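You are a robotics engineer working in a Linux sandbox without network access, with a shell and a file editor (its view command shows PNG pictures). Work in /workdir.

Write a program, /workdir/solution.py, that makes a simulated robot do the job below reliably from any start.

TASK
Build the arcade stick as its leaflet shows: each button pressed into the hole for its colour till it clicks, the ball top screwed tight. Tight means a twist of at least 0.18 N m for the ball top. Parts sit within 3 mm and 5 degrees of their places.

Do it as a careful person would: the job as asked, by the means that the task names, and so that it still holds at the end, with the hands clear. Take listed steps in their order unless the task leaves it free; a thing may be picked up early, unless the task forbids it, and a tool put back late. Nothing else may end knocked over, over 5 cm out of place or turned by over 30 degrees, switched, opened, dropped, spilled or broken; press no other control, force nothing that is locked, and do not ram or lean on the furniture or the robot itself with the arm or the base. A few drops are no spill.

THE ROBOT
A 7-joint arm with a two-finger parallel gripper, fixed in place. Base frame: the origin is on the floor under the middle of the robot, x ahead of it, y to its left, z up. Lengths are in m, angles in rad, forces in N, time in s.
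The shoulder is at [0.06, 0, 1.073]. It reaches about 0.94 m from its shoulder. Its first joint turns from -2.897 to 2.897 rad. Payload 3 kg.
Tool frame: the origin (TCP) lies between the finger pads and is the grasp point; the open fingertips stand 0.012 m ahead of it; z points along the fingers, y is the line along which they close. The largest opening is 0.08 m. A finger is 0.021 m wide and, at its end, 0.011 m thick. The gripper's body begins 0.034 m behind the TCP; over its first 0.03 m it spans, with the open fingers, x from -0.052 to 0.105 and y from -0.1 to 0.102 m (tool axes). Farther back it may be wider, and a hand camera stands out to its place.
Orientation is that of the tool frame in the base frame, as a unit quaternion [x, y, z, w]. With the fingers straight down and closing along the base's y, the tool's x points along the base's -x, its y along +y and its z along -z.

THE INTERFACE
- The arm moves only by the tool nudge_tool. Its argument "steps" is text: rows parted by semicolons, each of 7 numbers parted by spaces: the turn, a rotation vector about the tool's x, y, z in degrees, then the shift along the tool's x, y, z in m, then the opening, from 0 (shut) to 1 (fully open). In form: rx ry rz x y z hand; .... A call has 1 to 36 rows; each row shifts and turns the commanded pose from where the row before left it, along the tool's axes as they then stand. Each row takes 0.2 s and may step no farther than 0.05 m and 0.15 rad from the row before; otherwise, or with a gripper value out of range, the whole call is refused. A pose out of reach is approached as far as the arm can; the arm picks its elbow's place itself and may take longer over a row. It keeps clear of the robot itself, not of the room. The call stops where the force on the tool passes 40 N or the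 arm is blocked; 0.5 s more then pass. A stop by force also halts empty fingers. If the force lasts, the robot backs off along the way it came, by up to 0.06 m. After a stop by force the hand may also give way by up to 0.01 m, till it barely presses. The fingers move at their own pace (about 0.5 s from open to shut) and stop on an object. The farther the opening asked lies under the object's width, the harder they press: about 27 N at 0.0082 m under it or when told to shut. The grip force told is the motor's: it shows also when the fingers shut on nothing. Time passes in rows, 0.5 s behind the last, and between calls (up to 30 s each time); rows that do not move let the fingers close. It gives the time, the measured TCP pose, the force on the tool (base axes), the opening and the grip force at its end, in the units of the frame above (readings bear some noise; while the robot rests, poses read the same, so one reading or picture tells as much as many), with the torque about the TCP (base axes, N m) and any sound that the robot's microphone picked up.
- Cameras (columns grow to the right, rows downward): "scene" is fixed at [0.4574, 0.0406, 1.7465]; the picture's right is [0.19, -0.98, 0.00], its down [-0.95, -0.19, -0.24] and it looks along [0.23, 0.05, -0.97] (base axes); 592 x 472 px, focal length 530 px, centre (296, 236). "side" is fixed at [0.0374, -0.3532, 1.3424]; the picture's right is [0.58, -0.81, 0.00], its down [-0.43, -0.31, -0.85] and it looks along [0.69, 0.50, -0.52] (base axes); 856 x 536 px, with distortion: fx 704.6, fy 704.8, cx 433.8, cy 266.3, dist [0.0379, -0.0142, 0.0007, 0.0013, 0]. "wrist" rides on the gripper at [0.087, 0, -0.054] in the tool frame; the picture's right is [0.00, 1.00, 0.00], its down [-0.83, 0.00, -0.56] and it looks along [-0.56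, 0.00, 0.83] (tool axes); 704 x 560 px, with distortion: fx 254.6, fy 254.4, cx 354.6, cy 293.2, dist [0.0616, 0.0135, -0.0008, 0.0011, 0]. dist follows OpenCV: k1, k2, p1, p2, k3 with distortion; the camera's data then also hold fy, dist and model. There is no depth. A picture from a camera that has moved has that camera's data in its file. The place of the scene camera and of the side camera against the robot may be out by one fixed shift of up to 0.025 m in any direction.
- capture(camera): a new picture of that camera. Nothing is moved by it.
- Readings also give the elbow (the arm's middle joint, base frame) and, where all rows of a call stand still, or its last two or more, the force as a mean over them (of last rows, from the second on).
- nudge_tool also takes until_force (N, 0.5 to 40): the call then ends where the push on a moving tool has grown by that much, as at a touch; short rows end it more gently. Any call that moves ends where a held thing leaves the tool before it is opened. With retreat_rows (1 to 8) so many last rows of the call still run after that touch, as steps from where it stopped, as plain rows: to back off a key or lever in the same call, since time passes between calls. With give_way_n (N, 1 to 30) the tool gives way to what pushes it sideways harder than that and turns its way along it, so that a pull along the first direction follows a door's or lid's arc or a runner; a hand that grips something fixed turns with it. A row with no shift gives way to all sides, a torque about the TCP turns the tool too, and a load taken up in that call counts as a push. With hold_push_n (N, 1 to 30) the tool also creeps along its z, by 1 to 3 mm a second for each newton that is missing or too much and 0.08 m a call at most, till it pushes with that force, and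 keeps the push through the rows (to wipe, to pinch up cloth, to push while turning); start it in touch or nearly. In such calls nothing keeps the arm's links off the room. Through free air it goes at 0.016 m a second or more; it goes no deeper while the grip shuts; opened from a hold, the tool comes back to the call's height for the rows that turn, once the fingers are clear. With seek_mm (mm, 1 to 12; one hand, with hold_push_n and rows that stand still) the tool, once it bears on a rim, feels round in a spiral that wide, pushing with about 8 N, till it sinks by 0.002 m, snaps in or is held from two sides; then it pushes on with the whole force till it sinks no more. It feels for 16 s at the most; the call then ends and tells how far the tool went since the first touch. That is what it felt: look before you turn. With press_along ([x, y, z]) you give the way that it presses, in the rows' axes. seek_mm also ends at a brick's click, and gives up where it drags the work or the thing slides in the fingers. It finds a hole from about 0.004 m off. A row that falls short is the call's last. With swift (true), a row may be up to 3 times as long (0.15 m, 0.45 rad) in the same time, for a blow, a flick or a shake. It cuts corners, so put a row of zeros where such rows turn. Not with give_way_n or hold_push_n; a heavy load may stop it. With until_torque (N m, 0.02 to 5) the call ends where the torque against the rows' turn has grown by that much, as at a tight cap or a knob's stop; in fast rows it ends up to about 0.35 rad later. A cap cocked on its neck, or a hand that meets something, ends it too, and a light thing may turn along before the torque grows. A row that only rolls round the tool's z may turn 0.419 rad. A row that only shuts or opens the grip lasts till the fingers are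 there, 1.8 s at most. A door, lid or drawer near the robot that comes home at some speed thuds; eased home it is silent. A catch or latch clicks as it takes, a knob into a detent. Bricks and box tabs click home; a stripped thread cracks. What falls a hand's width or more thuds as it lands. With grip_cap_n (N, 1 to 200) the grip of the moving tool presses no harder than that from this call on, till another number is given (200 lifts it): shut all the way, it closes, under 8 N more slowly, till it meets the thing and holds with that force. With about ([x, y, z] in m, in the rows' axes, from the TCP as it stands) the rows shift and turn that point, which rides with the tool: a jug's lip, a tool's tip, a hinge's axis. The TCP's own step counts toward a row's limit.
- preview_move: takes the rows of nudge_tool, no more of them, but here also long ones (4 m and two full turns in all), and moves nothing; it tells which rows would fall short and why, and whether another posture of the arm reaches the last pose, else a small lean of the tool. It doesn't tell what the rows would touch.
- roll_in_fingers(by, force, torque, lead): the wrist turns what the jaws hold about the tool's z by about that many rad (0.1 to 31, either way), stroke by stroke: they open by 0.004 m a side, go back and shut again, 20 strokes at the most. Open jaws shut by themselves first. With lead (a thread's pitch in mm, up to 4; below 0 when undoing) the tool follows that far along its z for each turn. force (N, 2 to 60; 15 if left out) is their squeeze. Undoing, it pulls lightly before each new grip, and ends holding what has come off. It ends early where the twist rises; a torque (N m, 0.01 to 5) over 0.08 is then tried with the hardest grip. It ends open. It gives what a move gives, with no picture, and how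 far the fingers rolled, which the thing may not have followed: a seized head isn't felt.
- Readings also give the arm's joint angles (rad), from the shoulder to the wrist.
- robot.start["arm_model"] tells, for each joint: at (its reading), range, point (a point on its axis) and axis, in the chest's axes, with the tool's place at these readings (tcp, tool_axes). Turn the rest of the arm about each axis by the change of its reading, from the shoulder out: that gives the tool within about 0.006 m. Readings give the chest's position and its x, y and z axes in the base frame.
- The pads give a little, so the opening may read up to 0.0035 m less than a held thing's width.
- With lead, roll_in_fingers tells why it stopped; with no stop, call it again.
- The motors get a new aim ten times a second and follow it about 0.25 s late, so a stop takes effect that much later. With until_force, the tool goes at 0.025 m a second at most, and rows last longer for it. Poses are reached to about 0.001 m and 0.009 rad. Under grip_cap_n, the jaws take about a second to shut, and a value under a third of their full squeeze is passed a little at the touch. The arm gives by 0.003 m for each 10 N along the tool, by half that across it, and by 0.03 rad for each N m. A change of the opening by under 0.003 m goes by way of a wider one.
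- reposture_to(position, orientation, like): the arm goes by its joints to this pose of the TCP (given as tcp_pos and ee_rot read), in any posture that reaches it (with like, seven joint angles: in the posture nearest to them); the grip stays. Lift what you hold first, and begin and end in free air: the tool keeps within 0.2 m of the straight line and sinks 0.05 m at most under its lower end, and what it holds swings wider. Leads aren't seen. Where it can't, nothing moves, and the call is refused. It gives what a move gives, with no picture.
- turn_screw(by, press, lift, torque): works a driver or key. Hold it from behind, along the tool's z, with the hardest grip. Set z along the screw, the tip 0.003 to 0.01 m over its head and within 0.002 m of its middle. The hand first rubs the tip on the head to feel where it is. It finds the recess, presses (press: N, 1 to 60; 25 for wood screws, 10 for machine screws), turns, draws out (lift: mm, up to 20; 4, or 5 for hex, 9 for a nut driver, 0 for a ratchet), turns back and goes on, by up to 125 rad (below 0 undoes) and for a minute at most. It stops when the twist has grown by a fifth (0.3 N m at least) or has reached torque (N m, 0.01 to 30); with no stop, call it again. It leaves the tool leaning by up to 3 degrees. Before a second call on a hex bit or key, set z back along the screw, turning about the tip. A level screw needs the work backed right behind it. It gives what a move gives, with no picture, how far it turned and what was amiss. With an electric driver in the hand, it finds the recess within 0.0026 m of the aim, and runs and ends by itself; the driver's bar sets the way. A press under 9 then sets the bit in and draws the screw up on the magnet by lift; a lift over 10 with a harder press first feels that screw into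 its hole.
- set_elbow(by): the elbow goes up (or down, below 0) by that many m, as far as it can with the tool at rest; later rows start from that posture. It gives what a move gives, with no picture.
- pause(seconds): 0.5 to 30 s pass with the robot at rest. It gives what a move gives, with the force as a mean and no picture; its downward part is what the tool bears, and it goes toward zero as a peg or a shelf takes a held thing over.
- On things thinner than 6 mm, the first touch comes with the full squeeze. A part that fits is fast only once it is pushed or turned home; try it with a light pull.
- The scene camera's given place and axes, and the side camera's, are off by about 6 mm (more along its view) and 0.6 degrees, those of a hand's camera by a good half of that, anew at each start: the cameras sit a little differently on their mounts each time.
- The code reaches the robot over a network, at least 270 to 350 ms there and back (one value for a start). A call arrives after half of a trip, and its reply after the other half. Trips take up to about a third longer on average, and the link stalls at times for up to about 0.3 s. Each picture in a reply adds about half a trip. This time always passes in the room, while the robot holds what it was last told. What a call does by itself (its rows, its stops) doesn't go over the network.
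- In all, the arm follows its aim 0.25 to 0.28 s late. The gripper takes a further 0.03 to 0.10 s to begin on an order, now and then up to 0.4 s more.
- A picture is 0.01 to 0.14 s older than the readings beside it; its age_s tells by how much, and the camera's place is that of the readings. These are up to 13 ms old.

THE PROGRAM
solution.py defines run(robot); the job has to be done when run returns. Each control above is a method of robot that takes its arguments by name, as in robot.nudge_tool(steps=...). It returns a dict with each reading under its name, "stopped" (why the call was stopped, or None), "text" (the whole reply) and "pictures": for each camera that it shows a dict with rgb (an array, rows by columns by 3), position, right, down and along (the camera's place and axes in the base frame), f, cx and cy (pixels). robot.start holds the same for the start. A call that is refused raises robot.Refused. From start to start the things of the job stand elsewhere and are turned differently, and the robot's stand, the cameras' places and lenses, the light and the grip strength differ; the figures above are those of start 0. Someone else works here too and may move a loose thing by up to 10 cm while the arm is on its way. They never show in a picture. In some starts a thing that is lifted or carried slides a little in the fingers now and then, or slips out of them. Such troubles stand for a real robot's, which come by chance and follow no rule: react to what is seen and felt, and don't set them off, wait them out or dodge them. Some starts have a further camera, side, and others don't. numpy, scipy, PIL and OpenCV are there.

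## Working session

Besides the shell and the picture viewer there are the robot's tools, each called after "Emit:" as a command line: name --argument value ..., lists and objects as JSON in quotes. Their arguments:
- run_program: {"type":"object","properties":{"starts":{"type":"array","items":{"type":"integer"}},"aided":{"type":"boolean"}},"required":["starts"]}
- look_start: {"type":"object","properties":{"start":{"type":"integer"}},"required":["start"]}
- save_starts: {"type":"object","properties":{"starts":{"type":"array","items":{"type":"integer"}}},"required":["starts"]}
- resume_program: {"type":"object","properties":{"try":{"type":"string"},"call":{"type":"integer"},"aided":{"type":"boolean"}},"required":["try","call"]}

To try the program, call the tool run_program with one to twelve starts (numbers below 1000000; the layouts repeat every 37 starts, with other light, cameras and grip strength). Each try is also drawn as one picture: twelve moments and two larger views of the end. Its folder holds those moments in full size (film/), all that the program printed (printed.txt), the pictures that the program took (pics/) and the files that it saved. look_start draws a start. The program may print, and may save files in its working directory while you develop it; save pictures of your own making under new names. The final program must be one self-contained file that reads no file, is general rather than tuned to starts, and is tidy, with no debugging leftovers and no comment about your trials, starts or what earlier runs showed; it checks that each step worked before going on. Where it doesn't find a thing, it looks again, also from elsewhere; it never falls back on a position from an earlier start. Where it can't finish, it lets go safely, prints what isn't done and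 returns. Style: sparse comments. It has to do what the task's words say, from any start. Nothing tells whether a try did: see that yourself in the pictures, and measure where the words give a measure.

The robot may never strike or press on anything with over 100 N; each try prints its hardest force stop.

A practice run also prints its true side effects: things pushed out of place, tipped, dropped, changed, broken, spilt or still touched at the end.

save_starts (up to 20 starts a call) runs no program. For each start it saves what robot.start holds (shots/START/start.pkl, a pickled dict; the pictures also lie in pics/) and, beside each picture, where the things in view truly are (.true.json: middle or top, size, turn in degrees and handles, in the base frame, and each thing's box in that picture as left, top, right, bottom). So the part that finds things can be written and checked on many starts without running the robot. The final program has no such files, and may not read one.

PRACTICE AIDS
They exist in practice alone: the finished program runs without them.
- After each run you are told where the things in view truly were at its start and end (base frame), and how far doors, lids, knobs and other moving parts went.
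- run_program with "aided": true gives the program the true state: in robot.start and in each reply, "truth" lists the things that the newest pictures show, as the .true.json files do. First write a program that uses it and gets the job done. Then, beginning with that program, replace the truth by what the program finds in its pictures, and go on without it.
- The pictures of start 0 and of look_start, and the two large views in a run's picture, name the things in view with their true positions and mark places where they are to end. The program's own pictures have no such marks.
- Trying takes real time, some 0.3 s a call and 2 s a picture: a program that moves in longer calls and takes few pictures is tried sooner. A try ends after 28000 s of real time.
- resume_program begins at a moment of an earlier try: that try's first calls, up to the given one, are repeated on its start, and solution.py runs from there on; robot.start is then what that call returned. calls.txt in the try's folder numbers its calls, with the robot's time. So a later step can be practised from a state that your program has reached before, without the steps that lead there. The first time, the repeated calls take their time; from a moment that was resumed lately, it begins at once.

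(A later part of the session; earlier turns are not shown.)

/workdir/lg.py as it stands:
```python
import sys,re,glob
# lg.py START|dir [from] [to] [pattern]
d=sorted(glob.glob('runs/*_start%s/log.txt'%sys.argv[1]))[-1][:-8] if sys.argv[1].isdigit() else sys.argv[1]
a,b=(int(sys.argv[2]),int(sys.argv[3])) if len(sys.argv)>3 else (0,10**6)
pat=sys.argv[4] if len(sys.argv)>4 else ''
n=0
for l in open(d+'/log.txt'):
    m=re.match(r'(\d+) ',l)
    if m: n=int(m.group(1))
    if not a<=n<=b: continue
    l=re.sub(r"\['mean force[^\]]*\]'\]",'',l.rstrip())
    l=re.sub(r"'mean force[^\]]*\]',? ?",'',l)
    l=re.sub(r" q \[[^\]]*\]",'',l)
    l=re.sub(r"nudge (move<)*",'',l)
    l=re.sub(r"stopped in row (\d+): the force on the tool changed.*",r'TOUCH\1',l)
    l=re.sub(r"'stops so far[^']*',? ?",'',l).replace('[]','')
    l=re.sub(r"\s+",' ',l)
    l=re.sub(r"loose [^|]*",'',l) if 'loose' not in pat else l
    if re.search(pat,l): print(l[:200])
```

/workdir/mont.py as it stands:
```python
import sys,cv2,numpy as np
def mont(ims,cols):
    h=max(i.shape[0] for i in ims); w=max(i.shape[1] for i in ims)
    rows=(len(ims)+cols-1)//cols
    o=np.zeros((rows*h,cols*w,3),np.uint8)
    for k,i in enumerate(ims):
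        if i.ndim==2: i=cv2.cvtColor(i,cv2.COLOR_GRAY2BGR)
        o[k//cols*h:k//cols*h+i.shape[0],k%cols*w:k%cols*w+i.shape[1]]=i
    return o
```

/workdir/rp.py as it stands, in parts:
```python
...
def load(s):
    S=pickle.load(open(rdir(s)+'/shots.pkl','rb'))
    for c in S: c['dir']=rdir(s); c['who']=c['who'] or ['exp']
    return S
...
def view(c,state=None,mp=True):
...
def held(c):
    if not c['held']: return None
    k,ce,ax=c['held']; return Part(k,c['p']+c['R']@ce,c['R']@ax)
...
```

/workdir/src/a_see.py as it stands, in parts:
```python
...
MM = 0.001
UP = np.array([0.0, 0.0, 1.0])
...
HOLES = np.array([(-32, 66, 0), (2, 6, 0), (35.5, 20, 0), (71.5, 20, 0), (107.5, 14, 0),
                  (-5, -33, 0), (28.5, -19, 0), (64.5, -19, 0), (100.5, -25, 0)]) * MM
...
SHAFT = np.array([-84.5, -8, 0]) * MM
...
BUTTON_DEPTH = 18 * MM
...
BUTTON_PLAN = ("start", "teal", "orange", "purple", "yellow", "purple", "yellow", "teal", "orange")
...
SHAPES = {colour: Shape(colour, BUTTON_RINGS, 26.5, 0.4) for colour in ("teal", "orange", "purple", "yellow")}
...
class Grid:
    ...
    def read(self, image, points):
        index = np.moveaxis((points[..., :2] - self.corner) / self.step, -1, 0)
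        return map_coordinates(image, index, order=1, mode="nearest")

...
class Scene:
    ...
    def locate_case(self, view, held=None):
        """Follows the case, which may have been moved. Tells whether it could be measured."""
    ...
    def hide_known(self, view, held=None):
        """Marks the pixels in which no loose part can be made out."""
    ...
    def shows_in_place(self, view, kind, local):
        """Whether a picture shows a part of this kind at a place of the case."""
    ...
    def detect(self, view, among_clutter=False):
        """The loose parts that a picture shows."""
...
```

View /workdir/v/a.png

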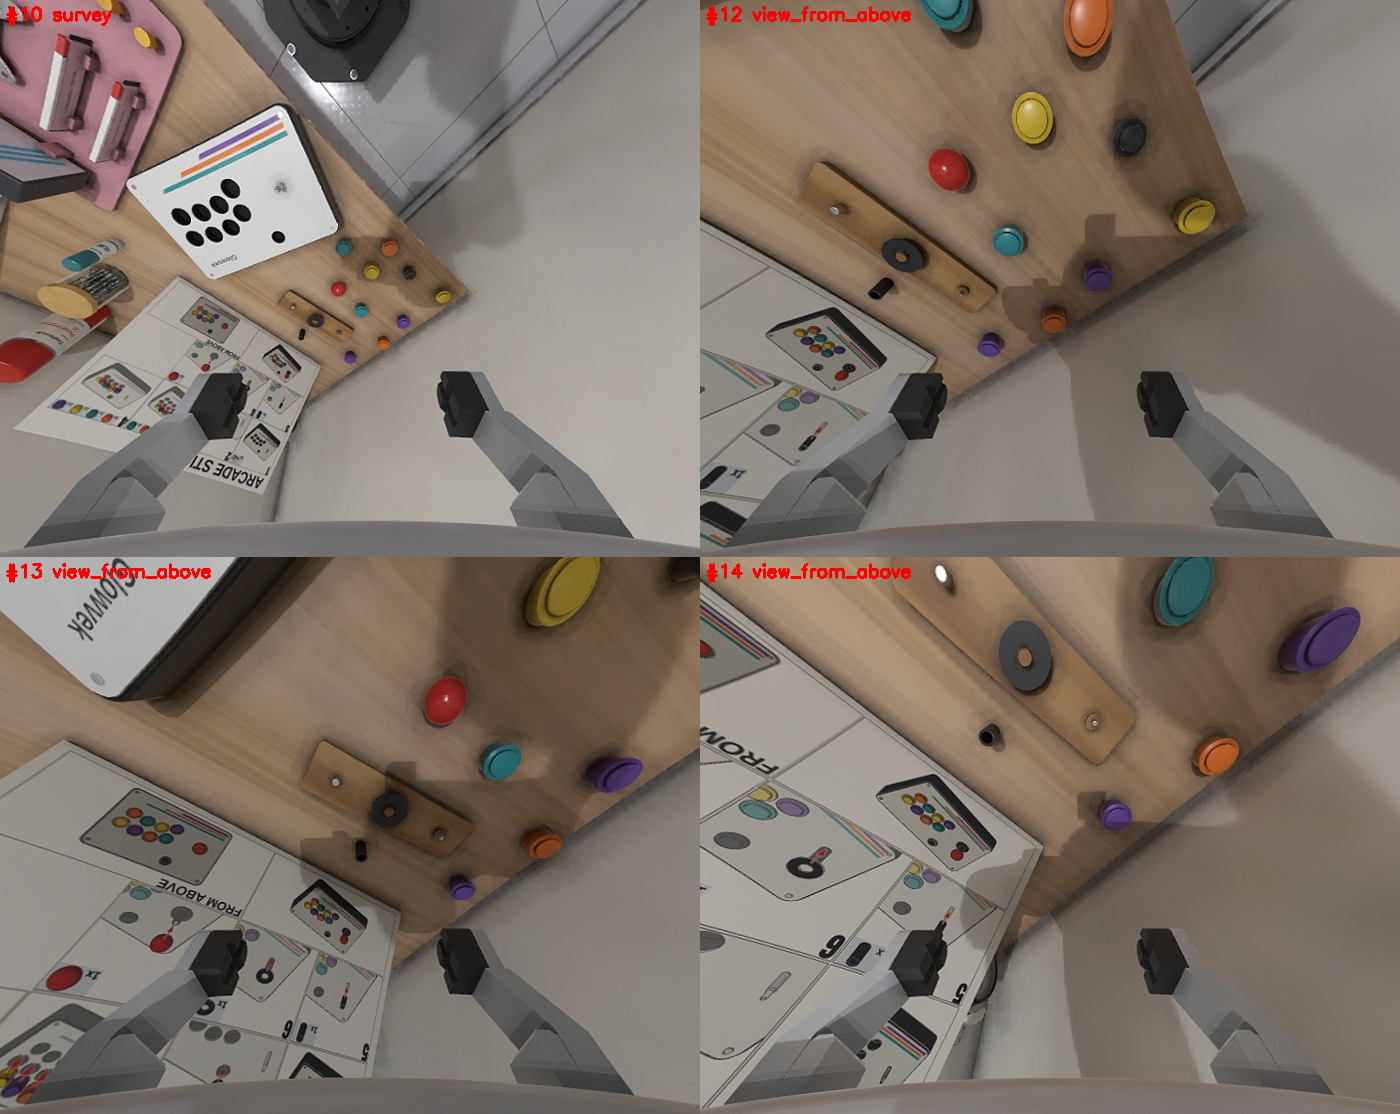

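View /workdir/v/b.png

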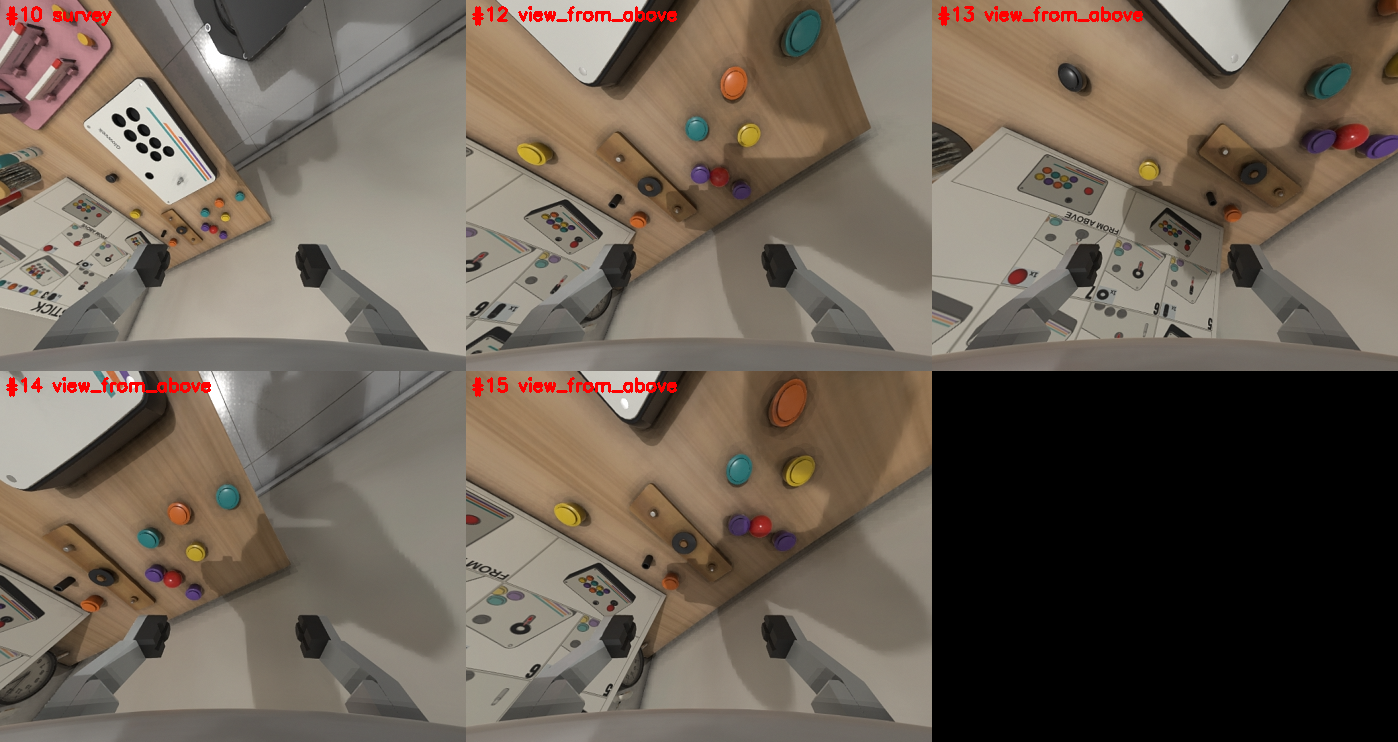

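```bash
cd /workdir; python lg.py 28 20 40 'loose' | head; python lg.py 28 190 204 'loose'; python lg.py 10 200 210 'loose'; cat > /tmp/q.py <<'E'
from rp import *
for s,p in (('10',[.749,.549,.753]),('28',[.652,-.493,.753])):
    S=load(s); sc,v=view(S[-1]); p=np.array(p)
    print(s,sc.walls[0],sc.walls[1]*1000,[float(sc.grid.read(im,p[None])[0]*1000) for im in (sc.to_sheet,sc.past_sheet_edge,sc.off_desk)])
    for i in range(8,17):
        sc2,v=view(S[i]); sc2.walls=sc.walls; sc2.grid=sc.grid
        for k in ('to_mat','to_tall','to_sheet','past_sheet_edge','off_desk'): setattr(sc2,k,getattr(sc,k))
        sc2.hide_known(v)
        print(i,[(q.centre*1000,round(q.match,2)) for q in sc2.detect(v) if q.kind=='orange'])
E
python /tmp/q.py 2>&1 || (cp /tmp/q.py q.py; python q.py)
```

```text
 case False [ 204.2 -419.3 793.8] [ 0.2 -0.3] loose ye97 st93 ba93 or91? ye91 te90 pu87 or87L wa85 pu84 sl73? te96 st73? sl70L?
 case False [ 204.2 -419.3 793.8] [ 0.2 -0.3] loose ba94 ye97 te90 or89L pu87 pu87 wa84 sl75 st93 or91? ye91 te96 st73? sl70L?
 case False [ 204.2 -419.3 793.8] [ 0.2 -0.3] loose wa96 pu90 te90 or89L pu89 ba94 ye97 sl75 st93 or91? ye91 te96 st73? sl70L?
 case True [ 204.4 -419.3 793.8] [ 0.4 -0.3] loose ba94 te88 ye97 ye91 st93 or91 te90 or89L wa96 pu90 pu89 sl75 st73? sl70L?
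 case False [ 204.4 -419.3 793.8] [ 0.4 -0.3] loose or93 te91 ye91 ba94 st93 te90 pu89 ye97 or89L wa96 pu90 sl75 st73? sl70L? | near start [ 534.4 -308.8 753.2] err[ 0.4 -0.8 0.2] tilt0
 case False [ 204.4 -419.3 793.8] [ 0.4 -0.3] loose st94 or90 ye97 te91 ye91 ba94 te90 pu89 or89L wa96 pu90 sl75 st73? sl70L? | near start [ 533.9 -307.6 753.2] err[-0.1 0.4 0.2] tilt0
 case True [ 204.5 -419.4 793.8] [ 0.5 -0.4] loose ba95 wa93 sl92 or89L sl70L?
 case True [ 204.4 -419.4 793.8] [ 0.4 -0.4] loose ba95 wa93 sl92 or89L sl70L?
 case True [ 204.5 -419.2 793.8] [ 0.5 -0.2] loose ba95 wa93 sl92 or89L sl70L?
 case True [480.5 248.9 794.5] [ 0.5 -0.1] loose ba95 wa92 sl90 or86L
 case True [480.4 248.9 794.5] [ 0.4 -0.1] loose ba95 wa92 sl90 or86L
10 [[ 0.  1.]
 [-0. -1.]
 [ 1. -0.]] [ 690.   482.  1054.5] [54.89251708984375, -55.5370063306031, -130.95829432727623]
8 [(array([461.4, 491.5, 753.9]), 0.84), (array([749.1, 547.6, 753.9]), 0.74)]
9 [(array([461.6, 492. , 753.9]), 0.79), (array([746.6, 545.4, 756.7]), 0.79)]
10 [(array([462.2, 492.1, 753.9]), 0.81), (array([750.5, 547.9, 753.9]), 0.71)]
11 [(array([461.3, 492. , 753.9]), 0.86), (array([749.6, 548. , 753.9]), 0.75)]
12 [(array([461.6, 493.1, 753.9]), 0.94), (array([750.5, 548.7, 753.9]), 0.81)]
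13 [(array([749.8, 548.3, 753.9]), 0.8)]
14 [(array([461.7, 492.8, 753.9]), 0.86), (array([750.7, 548.4, 753.9]), 0.82)]
15 [(array([461.4, 492.6, 753.9]), 0.92), (array([750. , 548.5, 753.9]), 0.8)]
16 []
28 [[-0. -1.]
 [ 1. -0.]
 [-1.  0.]] [954.1 690.1 525.9] [210.0734100341797, -213.04085517593376, -28.116535014242825]
8 [(array([ 456. , -297.3,  755.9]), 0.88)]
9 [(array([ 457.9, -298.3,  753.2]), 0.83), (array([ 651.9, -494.7,  753.2]), 0.77)]
10 [(array([ 458.7, -297.7,  755.9]), 0.87), (array([ 649.7, -492. ,  755.9]), 0.77)]
11 [(array([ 457.7, -298.1,  753.2]), 0.87), (array([ 651.6, -493.6,  753.2]), 0.8)]
12 [(array([ 458.9, -298.1,  753.2]), 0.92), (array([ 652.6, -493.4,  753.2]), 0.85)]
13 [(array([ 651.8, -493.5,  753.2]), 0.86)]
14 [(array([ 653.5, -493.5,  753.2]), 0.9)]
15 [(array([ 458.6, -298.3,  753.2]), 0.88), (array([ 652. , -494.1,  753.2]), 0.79)]
16 [(array([ 458.5, -297.6,  753.2]), 0.93), (array([ 652.4, -493.6,  753.2]), 0.8)]
```

```bash
cd /workdir; python lg.py 91 300 357 | cut -c1-190 | grep -v 'plan \[' ; grep -h "^[0-9]* roll" runs/021_start91/log.txt | cut -c1-700
```

```text
300 pick<pick_upright<fit_on_shaft t1066 rows 2 [544.2 505.9 768. ] F [0.0, 0.0, 0.2] Mz -0.02 w38.2 
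301 LOOK #93 ['pick', 'pick_upright'] cpu239
302 pick t1069 rows 6 [545.2 507. 881.5] F [0.4, 0.5, 0.4] Mz 0.01 w38.2 
303 line_up t1072 rows 10 [602.4 289. 878.7] F [0.5, -0.6, -0.6] Mz -0.02 w38.2 
304 LOOK #94 ['line_up', 'insert'] cpu239 held washer err[-0.2 0.2 0.6] tilt0
 in hand [-0.5 -0.3 4.7] believed [-0.5 0. 4.1]
 case True [519.5 283.7 794.1] [-0.5 -0.3] 
305 feel<line_up t1078 rows 21 [604. 292.3 846.2] F [0.1, -0.7, -0.1] Mz 0.02 w38.2 
306 LOOK #95 ['line_up', 'insert'] cpu240 held washer err[-0.4 -0.4 -0. ] tilt1
 in hand [-1. 0.2 4.1] believed [-0.5 0. 4.1]
 case True [519.4 283.8 794.1] [-0.6 -0.2] 
307 feel<insert t1088 rows 35 [602.8 292.6 814.3] F [0.9, -0.7, -0.9] Mz 0.0 w38.2 
308 let_go<insert<fit_on_shaft t1090 rows 2 [602.8 292.6 814.3] F [-0.4, -0.7, 0.2] Mz 0.04 w44.5 
309 insert t1091 rows 5 [603.6 292.6 833.4] F [0.3, 0.7, 1.1] Mz 0.03 w44.5 
310 fit_on_shaft t1093 rows 4 [602.4 292.5 864. ] F [0.4, -0.5, -0.3] Mz -0.03 w44.5 
311 LOOK #96 ['fit_on_shaft'] cpu242
312 close_in t1098 rows 18 [440.2 701.6 880.8] F [0.0, -0.3, -0.6] Mz 0.02 w46.6 
313 LOOK #97 ['close_in', 'pick'] cpu242
 case False [519.4 283.8 794.1] [-0.6 -0.2] | near ball [438.2 699.7 757. ] err[-0.8 -1.3 1. ] tilt0
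314 feel<close_in t1108 rows 36 [437.1 700.2 816.7] F [-0.4, 0.5, 0.3] Mz 0.01 w46.6 
315 feel<close_in t1112 rows 16 [439.3 700. 789.3] F [-0.6, -0.7, -0.6] Mz -0.01 w46.6 
316 LOOK #98 ['close_in', 'pick'] cpu244
 case False [519.4 283.8 794.1] [-0.6 -0.2] | near ball [438.2 699.7 757. ] err[-0.8 -1.3 1. ] tilt0
317 feel<close_in t1120 rows 24 [439.1 700.4 758.8] F [1.1, 0.3, 0.7] Mz -0.02 w46.6 
318 pick<pick_upright<fit_ball t1122 rows 2 [439.1 700.5 758.8] F [-0.2, -0.4, -0.9] Mz 0.01 w33.3 
319 LOOK #99 ['pick', 'pick_upright'] cpu246
320 pick t1124 rows 7 [437.5 700.2 881.3] F [-0.2, -0.3, -0.7] Mz 0.0 w33.3 
321 set_down t1132 rows 9 [375.8 507.6 881.5] F [-1.3, 0.2, -1.5] Mz 0.0 w33.3 
322 LOOK #100 ['set_down', 'pick_upright'] cpu251 held ball err[-0.7 -1.6 0.5] tilt1
 in hand [-0.5 -0.2 2.8] believed [0.8 0. 1.6]
 case DOUBT [519.4 283.8 794.1] [-0.6 -0.2] loose
323 set_down t1142 rows 7 [376.5 506.1 880.3] F [0.4, 0.2, -0.1] Mz -0.01 w33.3 
324 LOOK #101 ['set_down', 'pick_upright'] cpu258 held ball err[-0.9 -1.3 0.4] tilt1
 in hand [-0.4 0.3 2.7] believed [0.8 0. 1.6]
 case DOUBT [519.4 283.8 794.1] [-0.6 -0.2] loose
325 set_down t1151 rows 10 [375.8 509.1 879.9] F [0.2, 0.7, -0.1] Mz 0.02 w33.3 
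326 LOOK #102 ['set_down', 'pick_upright'] cpu264 held ball err[-1.7 -0.3 -0. ] tilt1
 in hand [-0.7 0.3 2.4] believed [0.8 0. 1.6]
 case True [519.2 282.7 794.1] [-0.8 -1.3] loose
327 feel<set_down t1165 rows 36 [376.9 505.9 815.4] F [-0.5, -0.2, -0.5] Mz -0.02 w33.3 
328 feel<set_down t1172 rows 27 [376.5 506.5 765. ] F [-0.6, -0.2, 0.0] Mz -0.04 w33.3 
329 feel<set_down t1175 rows 18 [375.2 507.8 758.9] F [-0.4, 0.2, 0.5] Mz -0.01 w33.3 ["TOUCH15
330 let_go<set_down<pick_upright t1177 rows 2 [375.2 507.8 758.9] F [0.8, 0.4, 0.2] Mz 0.0 w41.5 
331 set_down t1179 rows 6 [376.9 506.5 788.5] F [0.1, -0.4, 0.0] Mz -0.01 w41.5 
332 LOOK #103 ['set_down', 'pick_upright'] cpu270
 case DOUBT [519.2 282.7 794.1] [-0.8 -1.3] | near ball [375.1 507.8 757.1] err[-0.9 -0.2 1.1] tilt0
333 close_in t1184 rows 11 [375.1 509.6 881.1] F [0.0, -0.1, 0.3] Mz 0.01 w46.3 
334 LOOK #104 ['close_in', 'pick'] cpu272
 case True [519.2 282.6 794.1] [-0.8 -1.4] | near ball [376.1 507.3 757. ] err[ 0.1 -0.7 1. ] tilt0
335 feel<close_in t1194 rows 36 [376.1 507.6 817.2] F [-0.1, 0.0, -0.2] Mz 0.0 w46.3 
336 feel<close_in t1198 rows 17 [375.9 507.4 788.3] F [-0.4, 0.6, 0.7] Mz -0.02 w46.3 
337 LOOK #105 ['close_in', 'pick'] cpu273
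 case False [519.2 282.6 794.1] [-0.8 -1.4] | near ball [376. 507.3 757. ] err[ 0. -0.7 1. ] tilt0
338 feel<close_in t1205 rows 23 [377.1 508.2 758. ] F [0.8, 0.4, -0.2] Mz 0.0 w46.3 
339 pick<pick_upright<fit_ball t1207 rows 2 [377.2 508.2 758. ] F [0.5, 0.2, 0.2] Mz 0.0 w33.3 
340 LOOK #106 ['pick', 'pick_upright'] cpu275
341 pick t1209 rows 7 [379.1 505.1 881.9] F [0.5, -0.3, -0.3] Mz 0.02 w33.3 
342 line_up t1215 rows 25 [599.3 293.1 881.3] F [0.0, -0.9, -0.6] Mz -0.02 w33.1 
343 LOOK #107 ['line_up', 'start_thread'] cpu275 held ball err[-0.2 -0.1 0.3] tilt2
 in hand [ 1.5 -0.2 1.2] believed [ 1.4 -0. 0.9]
 case True [519.6 283.3 794.1] [-0.4 -0.7] loose
344 feel<line_up t1221 rows 17 [603.7 294.1 855.4] F [-0.2, -1.3, 0.1] Mz -0.02 w33.1 
345 LOOK #108 ['line_up', 'start_thread'] cpu276 held ball err[-0.6 -0.1 0.7] tilt2
 in hand [ 1.8 -0.5 1.6] believed [ 1.4 -0. 0.9]
 case True [519.5 283.2 794.1] [-0.5 -0.8] loose
346 feel<start_thread t1226 rows 32 [603.9 291.1 849.6] F [0.2, -0.9, -0.3] Mz -0.01 w33.1 ["TOUCH14
347 seek<start_thread<fit_ball t1232 rows 2 [603.5 292.7 844.6] F [0.2, -0.2, 0.6] Mz -0.02 w33.1 ['the tool went since the first touch: [-0.0003, 0.0007, -0.0043]', 'stopped in row 2: it sa
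348 LOOK #109 ['start_thread', 'fit_ball'] cpu277 held ball err[-1. -0.5 1.2] tilt0
 in hand [ 1.8 -0.9 2.1] believed [ 1.4 -0. 0.9]
349 start_thread<fit_ball t1236 rows 17 [605.8 291.5 843.8] F [-4.7, -0.4, 5.0] Mz -0.05 w33.1 
350 feel<start_thread t1238 rows 13 [605.8 291.4 843.8] F [-3.1, 0.4, 1.1] Mz 0.01 w33.1 ["TOUCH2
351 start_thread t1239 rows 3 [605.8 291.4 843.8] F [-2.4, 0.9, 0.3] Mz -0.02 w33.1 
352 roll_ fit_ball t1302 rows 1 [604.5 292.1 841.4] F [0.0, -0.4, -0.5] Mz 0.0 w51.3 ['fingers rolled: 16.93', 'strokes: 6']
353 roll_ fit_ball t1338 rows 1 [605.4 291.8 840.5] F [0.1, -0.9, 0.1] Mz 0.01 w50.6 ['fingers rolled: 5.428', 'strokes: 4', 'stopped: the twist at the wrist rose to the torque asked for'] t
354 fit_ball t1339 rows 2 [605.4 291.8 840.5] F [0.4, 0.6, -0.4] Mz 0.03 w50.6 
355 fit_ball t1342 rows 9 [605.7 292.2 900.7] F [-1.5, -0.3, 0.3] Mz 0.0 w50.6 
356 travel t1345 rows 10 [518.2 283.7 980.5] F [0.1, -0.3, -1.0] Mz -0.03 w50.6 
357 LOOK #110 ['view_from_above', 'look_at_case'] cpu278
 case True [519.8 283.1 794.1] [-0.2 -0.9] loose
352 roll_ fit_ball t1302 rows 1 [604.5 292.1 841.4] F [0.0, -0.4, -0.5] Mz 0.0 w51.3 q [ 0.8  0.6 -0.3  2.   0.3  0.7  2.1] ['mean force: [0.03, 0.09, 0.06]', 'fingers rolled: 16.93', 'strokes: 6'] 
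353 roll_ fit_ball t1338 rows 1 [605.4 291.8 840.5] F [0.1, -0.9, 0.1] Mz 0.01 w50.6 q [ 0.5  0.5  0.   2.  -0.   0.6  0.6] ['mean force: [0.14, 0.1, -0.05]', 'fingers rolled: 5.428', 'strokes: 4', 'stopped: the twist at the wrist rose to the torque asked for'] the twist at the wrist rose to the torque asked for
```

```bash
cd /workdir; cat > q.py <<'E'
from rp import *
import sys
for s in sys.argv[1:]:
    S=load(s)
    for i,c in enumerate(S):
        if c['who'][0] in ('fit_on_shaft',) or c['who'][1:]==['look_at_case'] or (c['who'][0]=='line_up' and i%12==0):
            sc,v=view(c); sc.locate_case(v,held(c)); sc.hide_known(v,held(c)); placed=dict(sc.placed); out=[]
            T=[(k,BUTTON_PLAN[k],HOLES[k]+(SHAPES[BUTTON_PLAN[k]].height/2-BUTTON_DEPTH)*UP) for k in range(9)]+[(k,k,SHAFT+SHAPES[k].height/2*UP) for k in ('sleeve','washer')]+[('ball','ball',SHAFT+(28*MM+SHAPES['ball'].height/2)*UP)]
            for key,kind,local in T:
                sc.placed={k:x for k,x in placed.items() if k!=key}
                out.append('%s%3d'%('+' if key in placed else '-',100*sc.shows_in_place(v,kind,local)))
            print(s,i,c['who'][0][:8],' '.join(out))
E
python q.py 91 46 51 54; python rp.py 91 90,96,110 0,0,704,560 3
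```

```text
91 17 view_fro - 62 -  0 -  0 -  0 -  0 -  0 -  0 -  0 -  0 -  3 -  2 -  0
91 24 view_fro + 82 -  0 -  0 -  0 -  0 -  0 -  0 -  0 -  0 -  4 -  2 -  0
91 34 view_fro + 81 + 95 -  0 -  0 -  0 -  0 -  0 -  0 -  0 -  3 -  2 -  0
91 47 view_fro + 82 + 95 + 72 + 94 -  0 -  0 -  0 -  0 -  0 -  4 -  2 -  0
91 59 view_fro + 82 + 96 + 74 + 93 + 90 + 90 -  0 -  0 -  0 -  4 -  2 -  0
91 67 view_fro + 82 + 95 + 73 + 92 + 90 + 89 + 86 -  0 -  0 -  4 -  2 -  0
91 72 line_up + 86 + 95 + 85 + 94 + 94 + 80 +  0 - 56 -  0 -  0 -  0 -  0
91 80 view_fro + 82 + 96 + 75 + 93 + 90 + 90 + 87 + 96 + 83 -  5 -  2 -  0
91 84 line_up + 96 + 99 + 92 +  0 +  0 + 97 + 97 +  0 +  0 -  0 -  1 -  0
91 87 fit_on_s + 96 + 99 + 88 +  0 +  0 + 97 + 97 +  0 +  0 + 76 -  2 -  0
91 90 view_fro + 82 + 96 + 74 + 93 + 89 + 90 + 85 + 96 + 83 + 75 -  0 -  0
91 96 fit_on_s + 98 + 99 + 89 +  0 +  0 + 95 + 94 + 90 +  0 + 46 + 96 -  0
91 108 line_up + 96 + 92 + 83 + 89 + 82 +  0 +  0 +  0 +  0 + 49 + 96 - 68
91 110 view_fro + 81 + 95 + 70 + 92 + 90 + 88 + 87 + 97 + 79 +  0 + 91 + 82
46 24 line_up - 66 -  0 -  0 -  0 -  0 -  0 -  0 -  0 -  0 -  1 -  0 -  0
46 36 line_up + 97 + 97 -  0 -  0 -  0 -  0 -  0 -  0 -  0 - 41 - 18 -  0
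46 72 line_up + 90 + 93 + 75 + 88 +  0 + 94 + 85 + 92 +  0 -  5 -  1 -  0
46 73 fit_on_s + 90 + 94 + 73 + 89 + 75 + 93 + 85 + 95 + 53 + 75 -  4 -  0
46 79 fit_on_s + 89 + 93 + 75 + 90 +  0 + 94 + 84 + 93 +  0 + 46 + 95 -  0
46 84 line_up + 87 + 94 + 75 + 92 +  0 + 92 + 84 + 94 +  0 + 43 + 93 -  6
51 36 line_up + 94 + 96 - 36 -  0 -  0 -  0 -  0 -  0 -  0 -  0 -  0 -  0
51 60 line_up +  0 + 93 + 10 + 91 + 82 + 87 + 76 -  0 -  0 -  0 -  0 -  0
51 72 line_up + 50 + 83 + 72 + 87 + 87 +  0 + 51 + 44 - 26 -  0 -  0 -  0
51 84 line_up + 89 + 96 + 87 +  0 +  0 + 94 + 83 +  0 +  0 -  0 -  0 -  0
51 86 fit_on_s + 88 + 96 + 90 +  0 +  0 + 94 + 81 +  0 +  0 + 76 -  1 -  0
51 92 fit_on_s + 90 + 96 + 87 +  0 +  0 + 95 + 87 +  0 +  0 + 48 + 93 -  0
51 96 line_up + 85 + 94 + 78 + 91 +  0 + 91 + 81 + 91 + 63 + 43 + 94 -  5
54 36 line_up - 62 -  0 -  0 -  0 -  0 -  0 -  0 -  0 -  0 - 46 -  1 -  0
54 48 line_up + 95 + 77 -  0 -  0 -  0 -  0 -  0 -  0 -  0 -  0 -  0 -  0
54 84 line_up + 90 + 98 + 90 +  0 +  0 + 96 + 95 + 88 +  0 -  0 -  0 -  0
54 88 fit_on_s + 91 + 98 + 90 +  0 +  0 + 96 + 95 + 89 +  0 + 72 -  2 -  0
54 94 fit_on_s + 91 + 98 + 87 +  0 +  0 + 96 + 95 + 76 +  0 + 42 + 93 -  0
54 108 line_up + 85 + 94 + 80 + 90 + 78 + 49 + 56 +  0 +  0 + 35 + 95 -  6
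```

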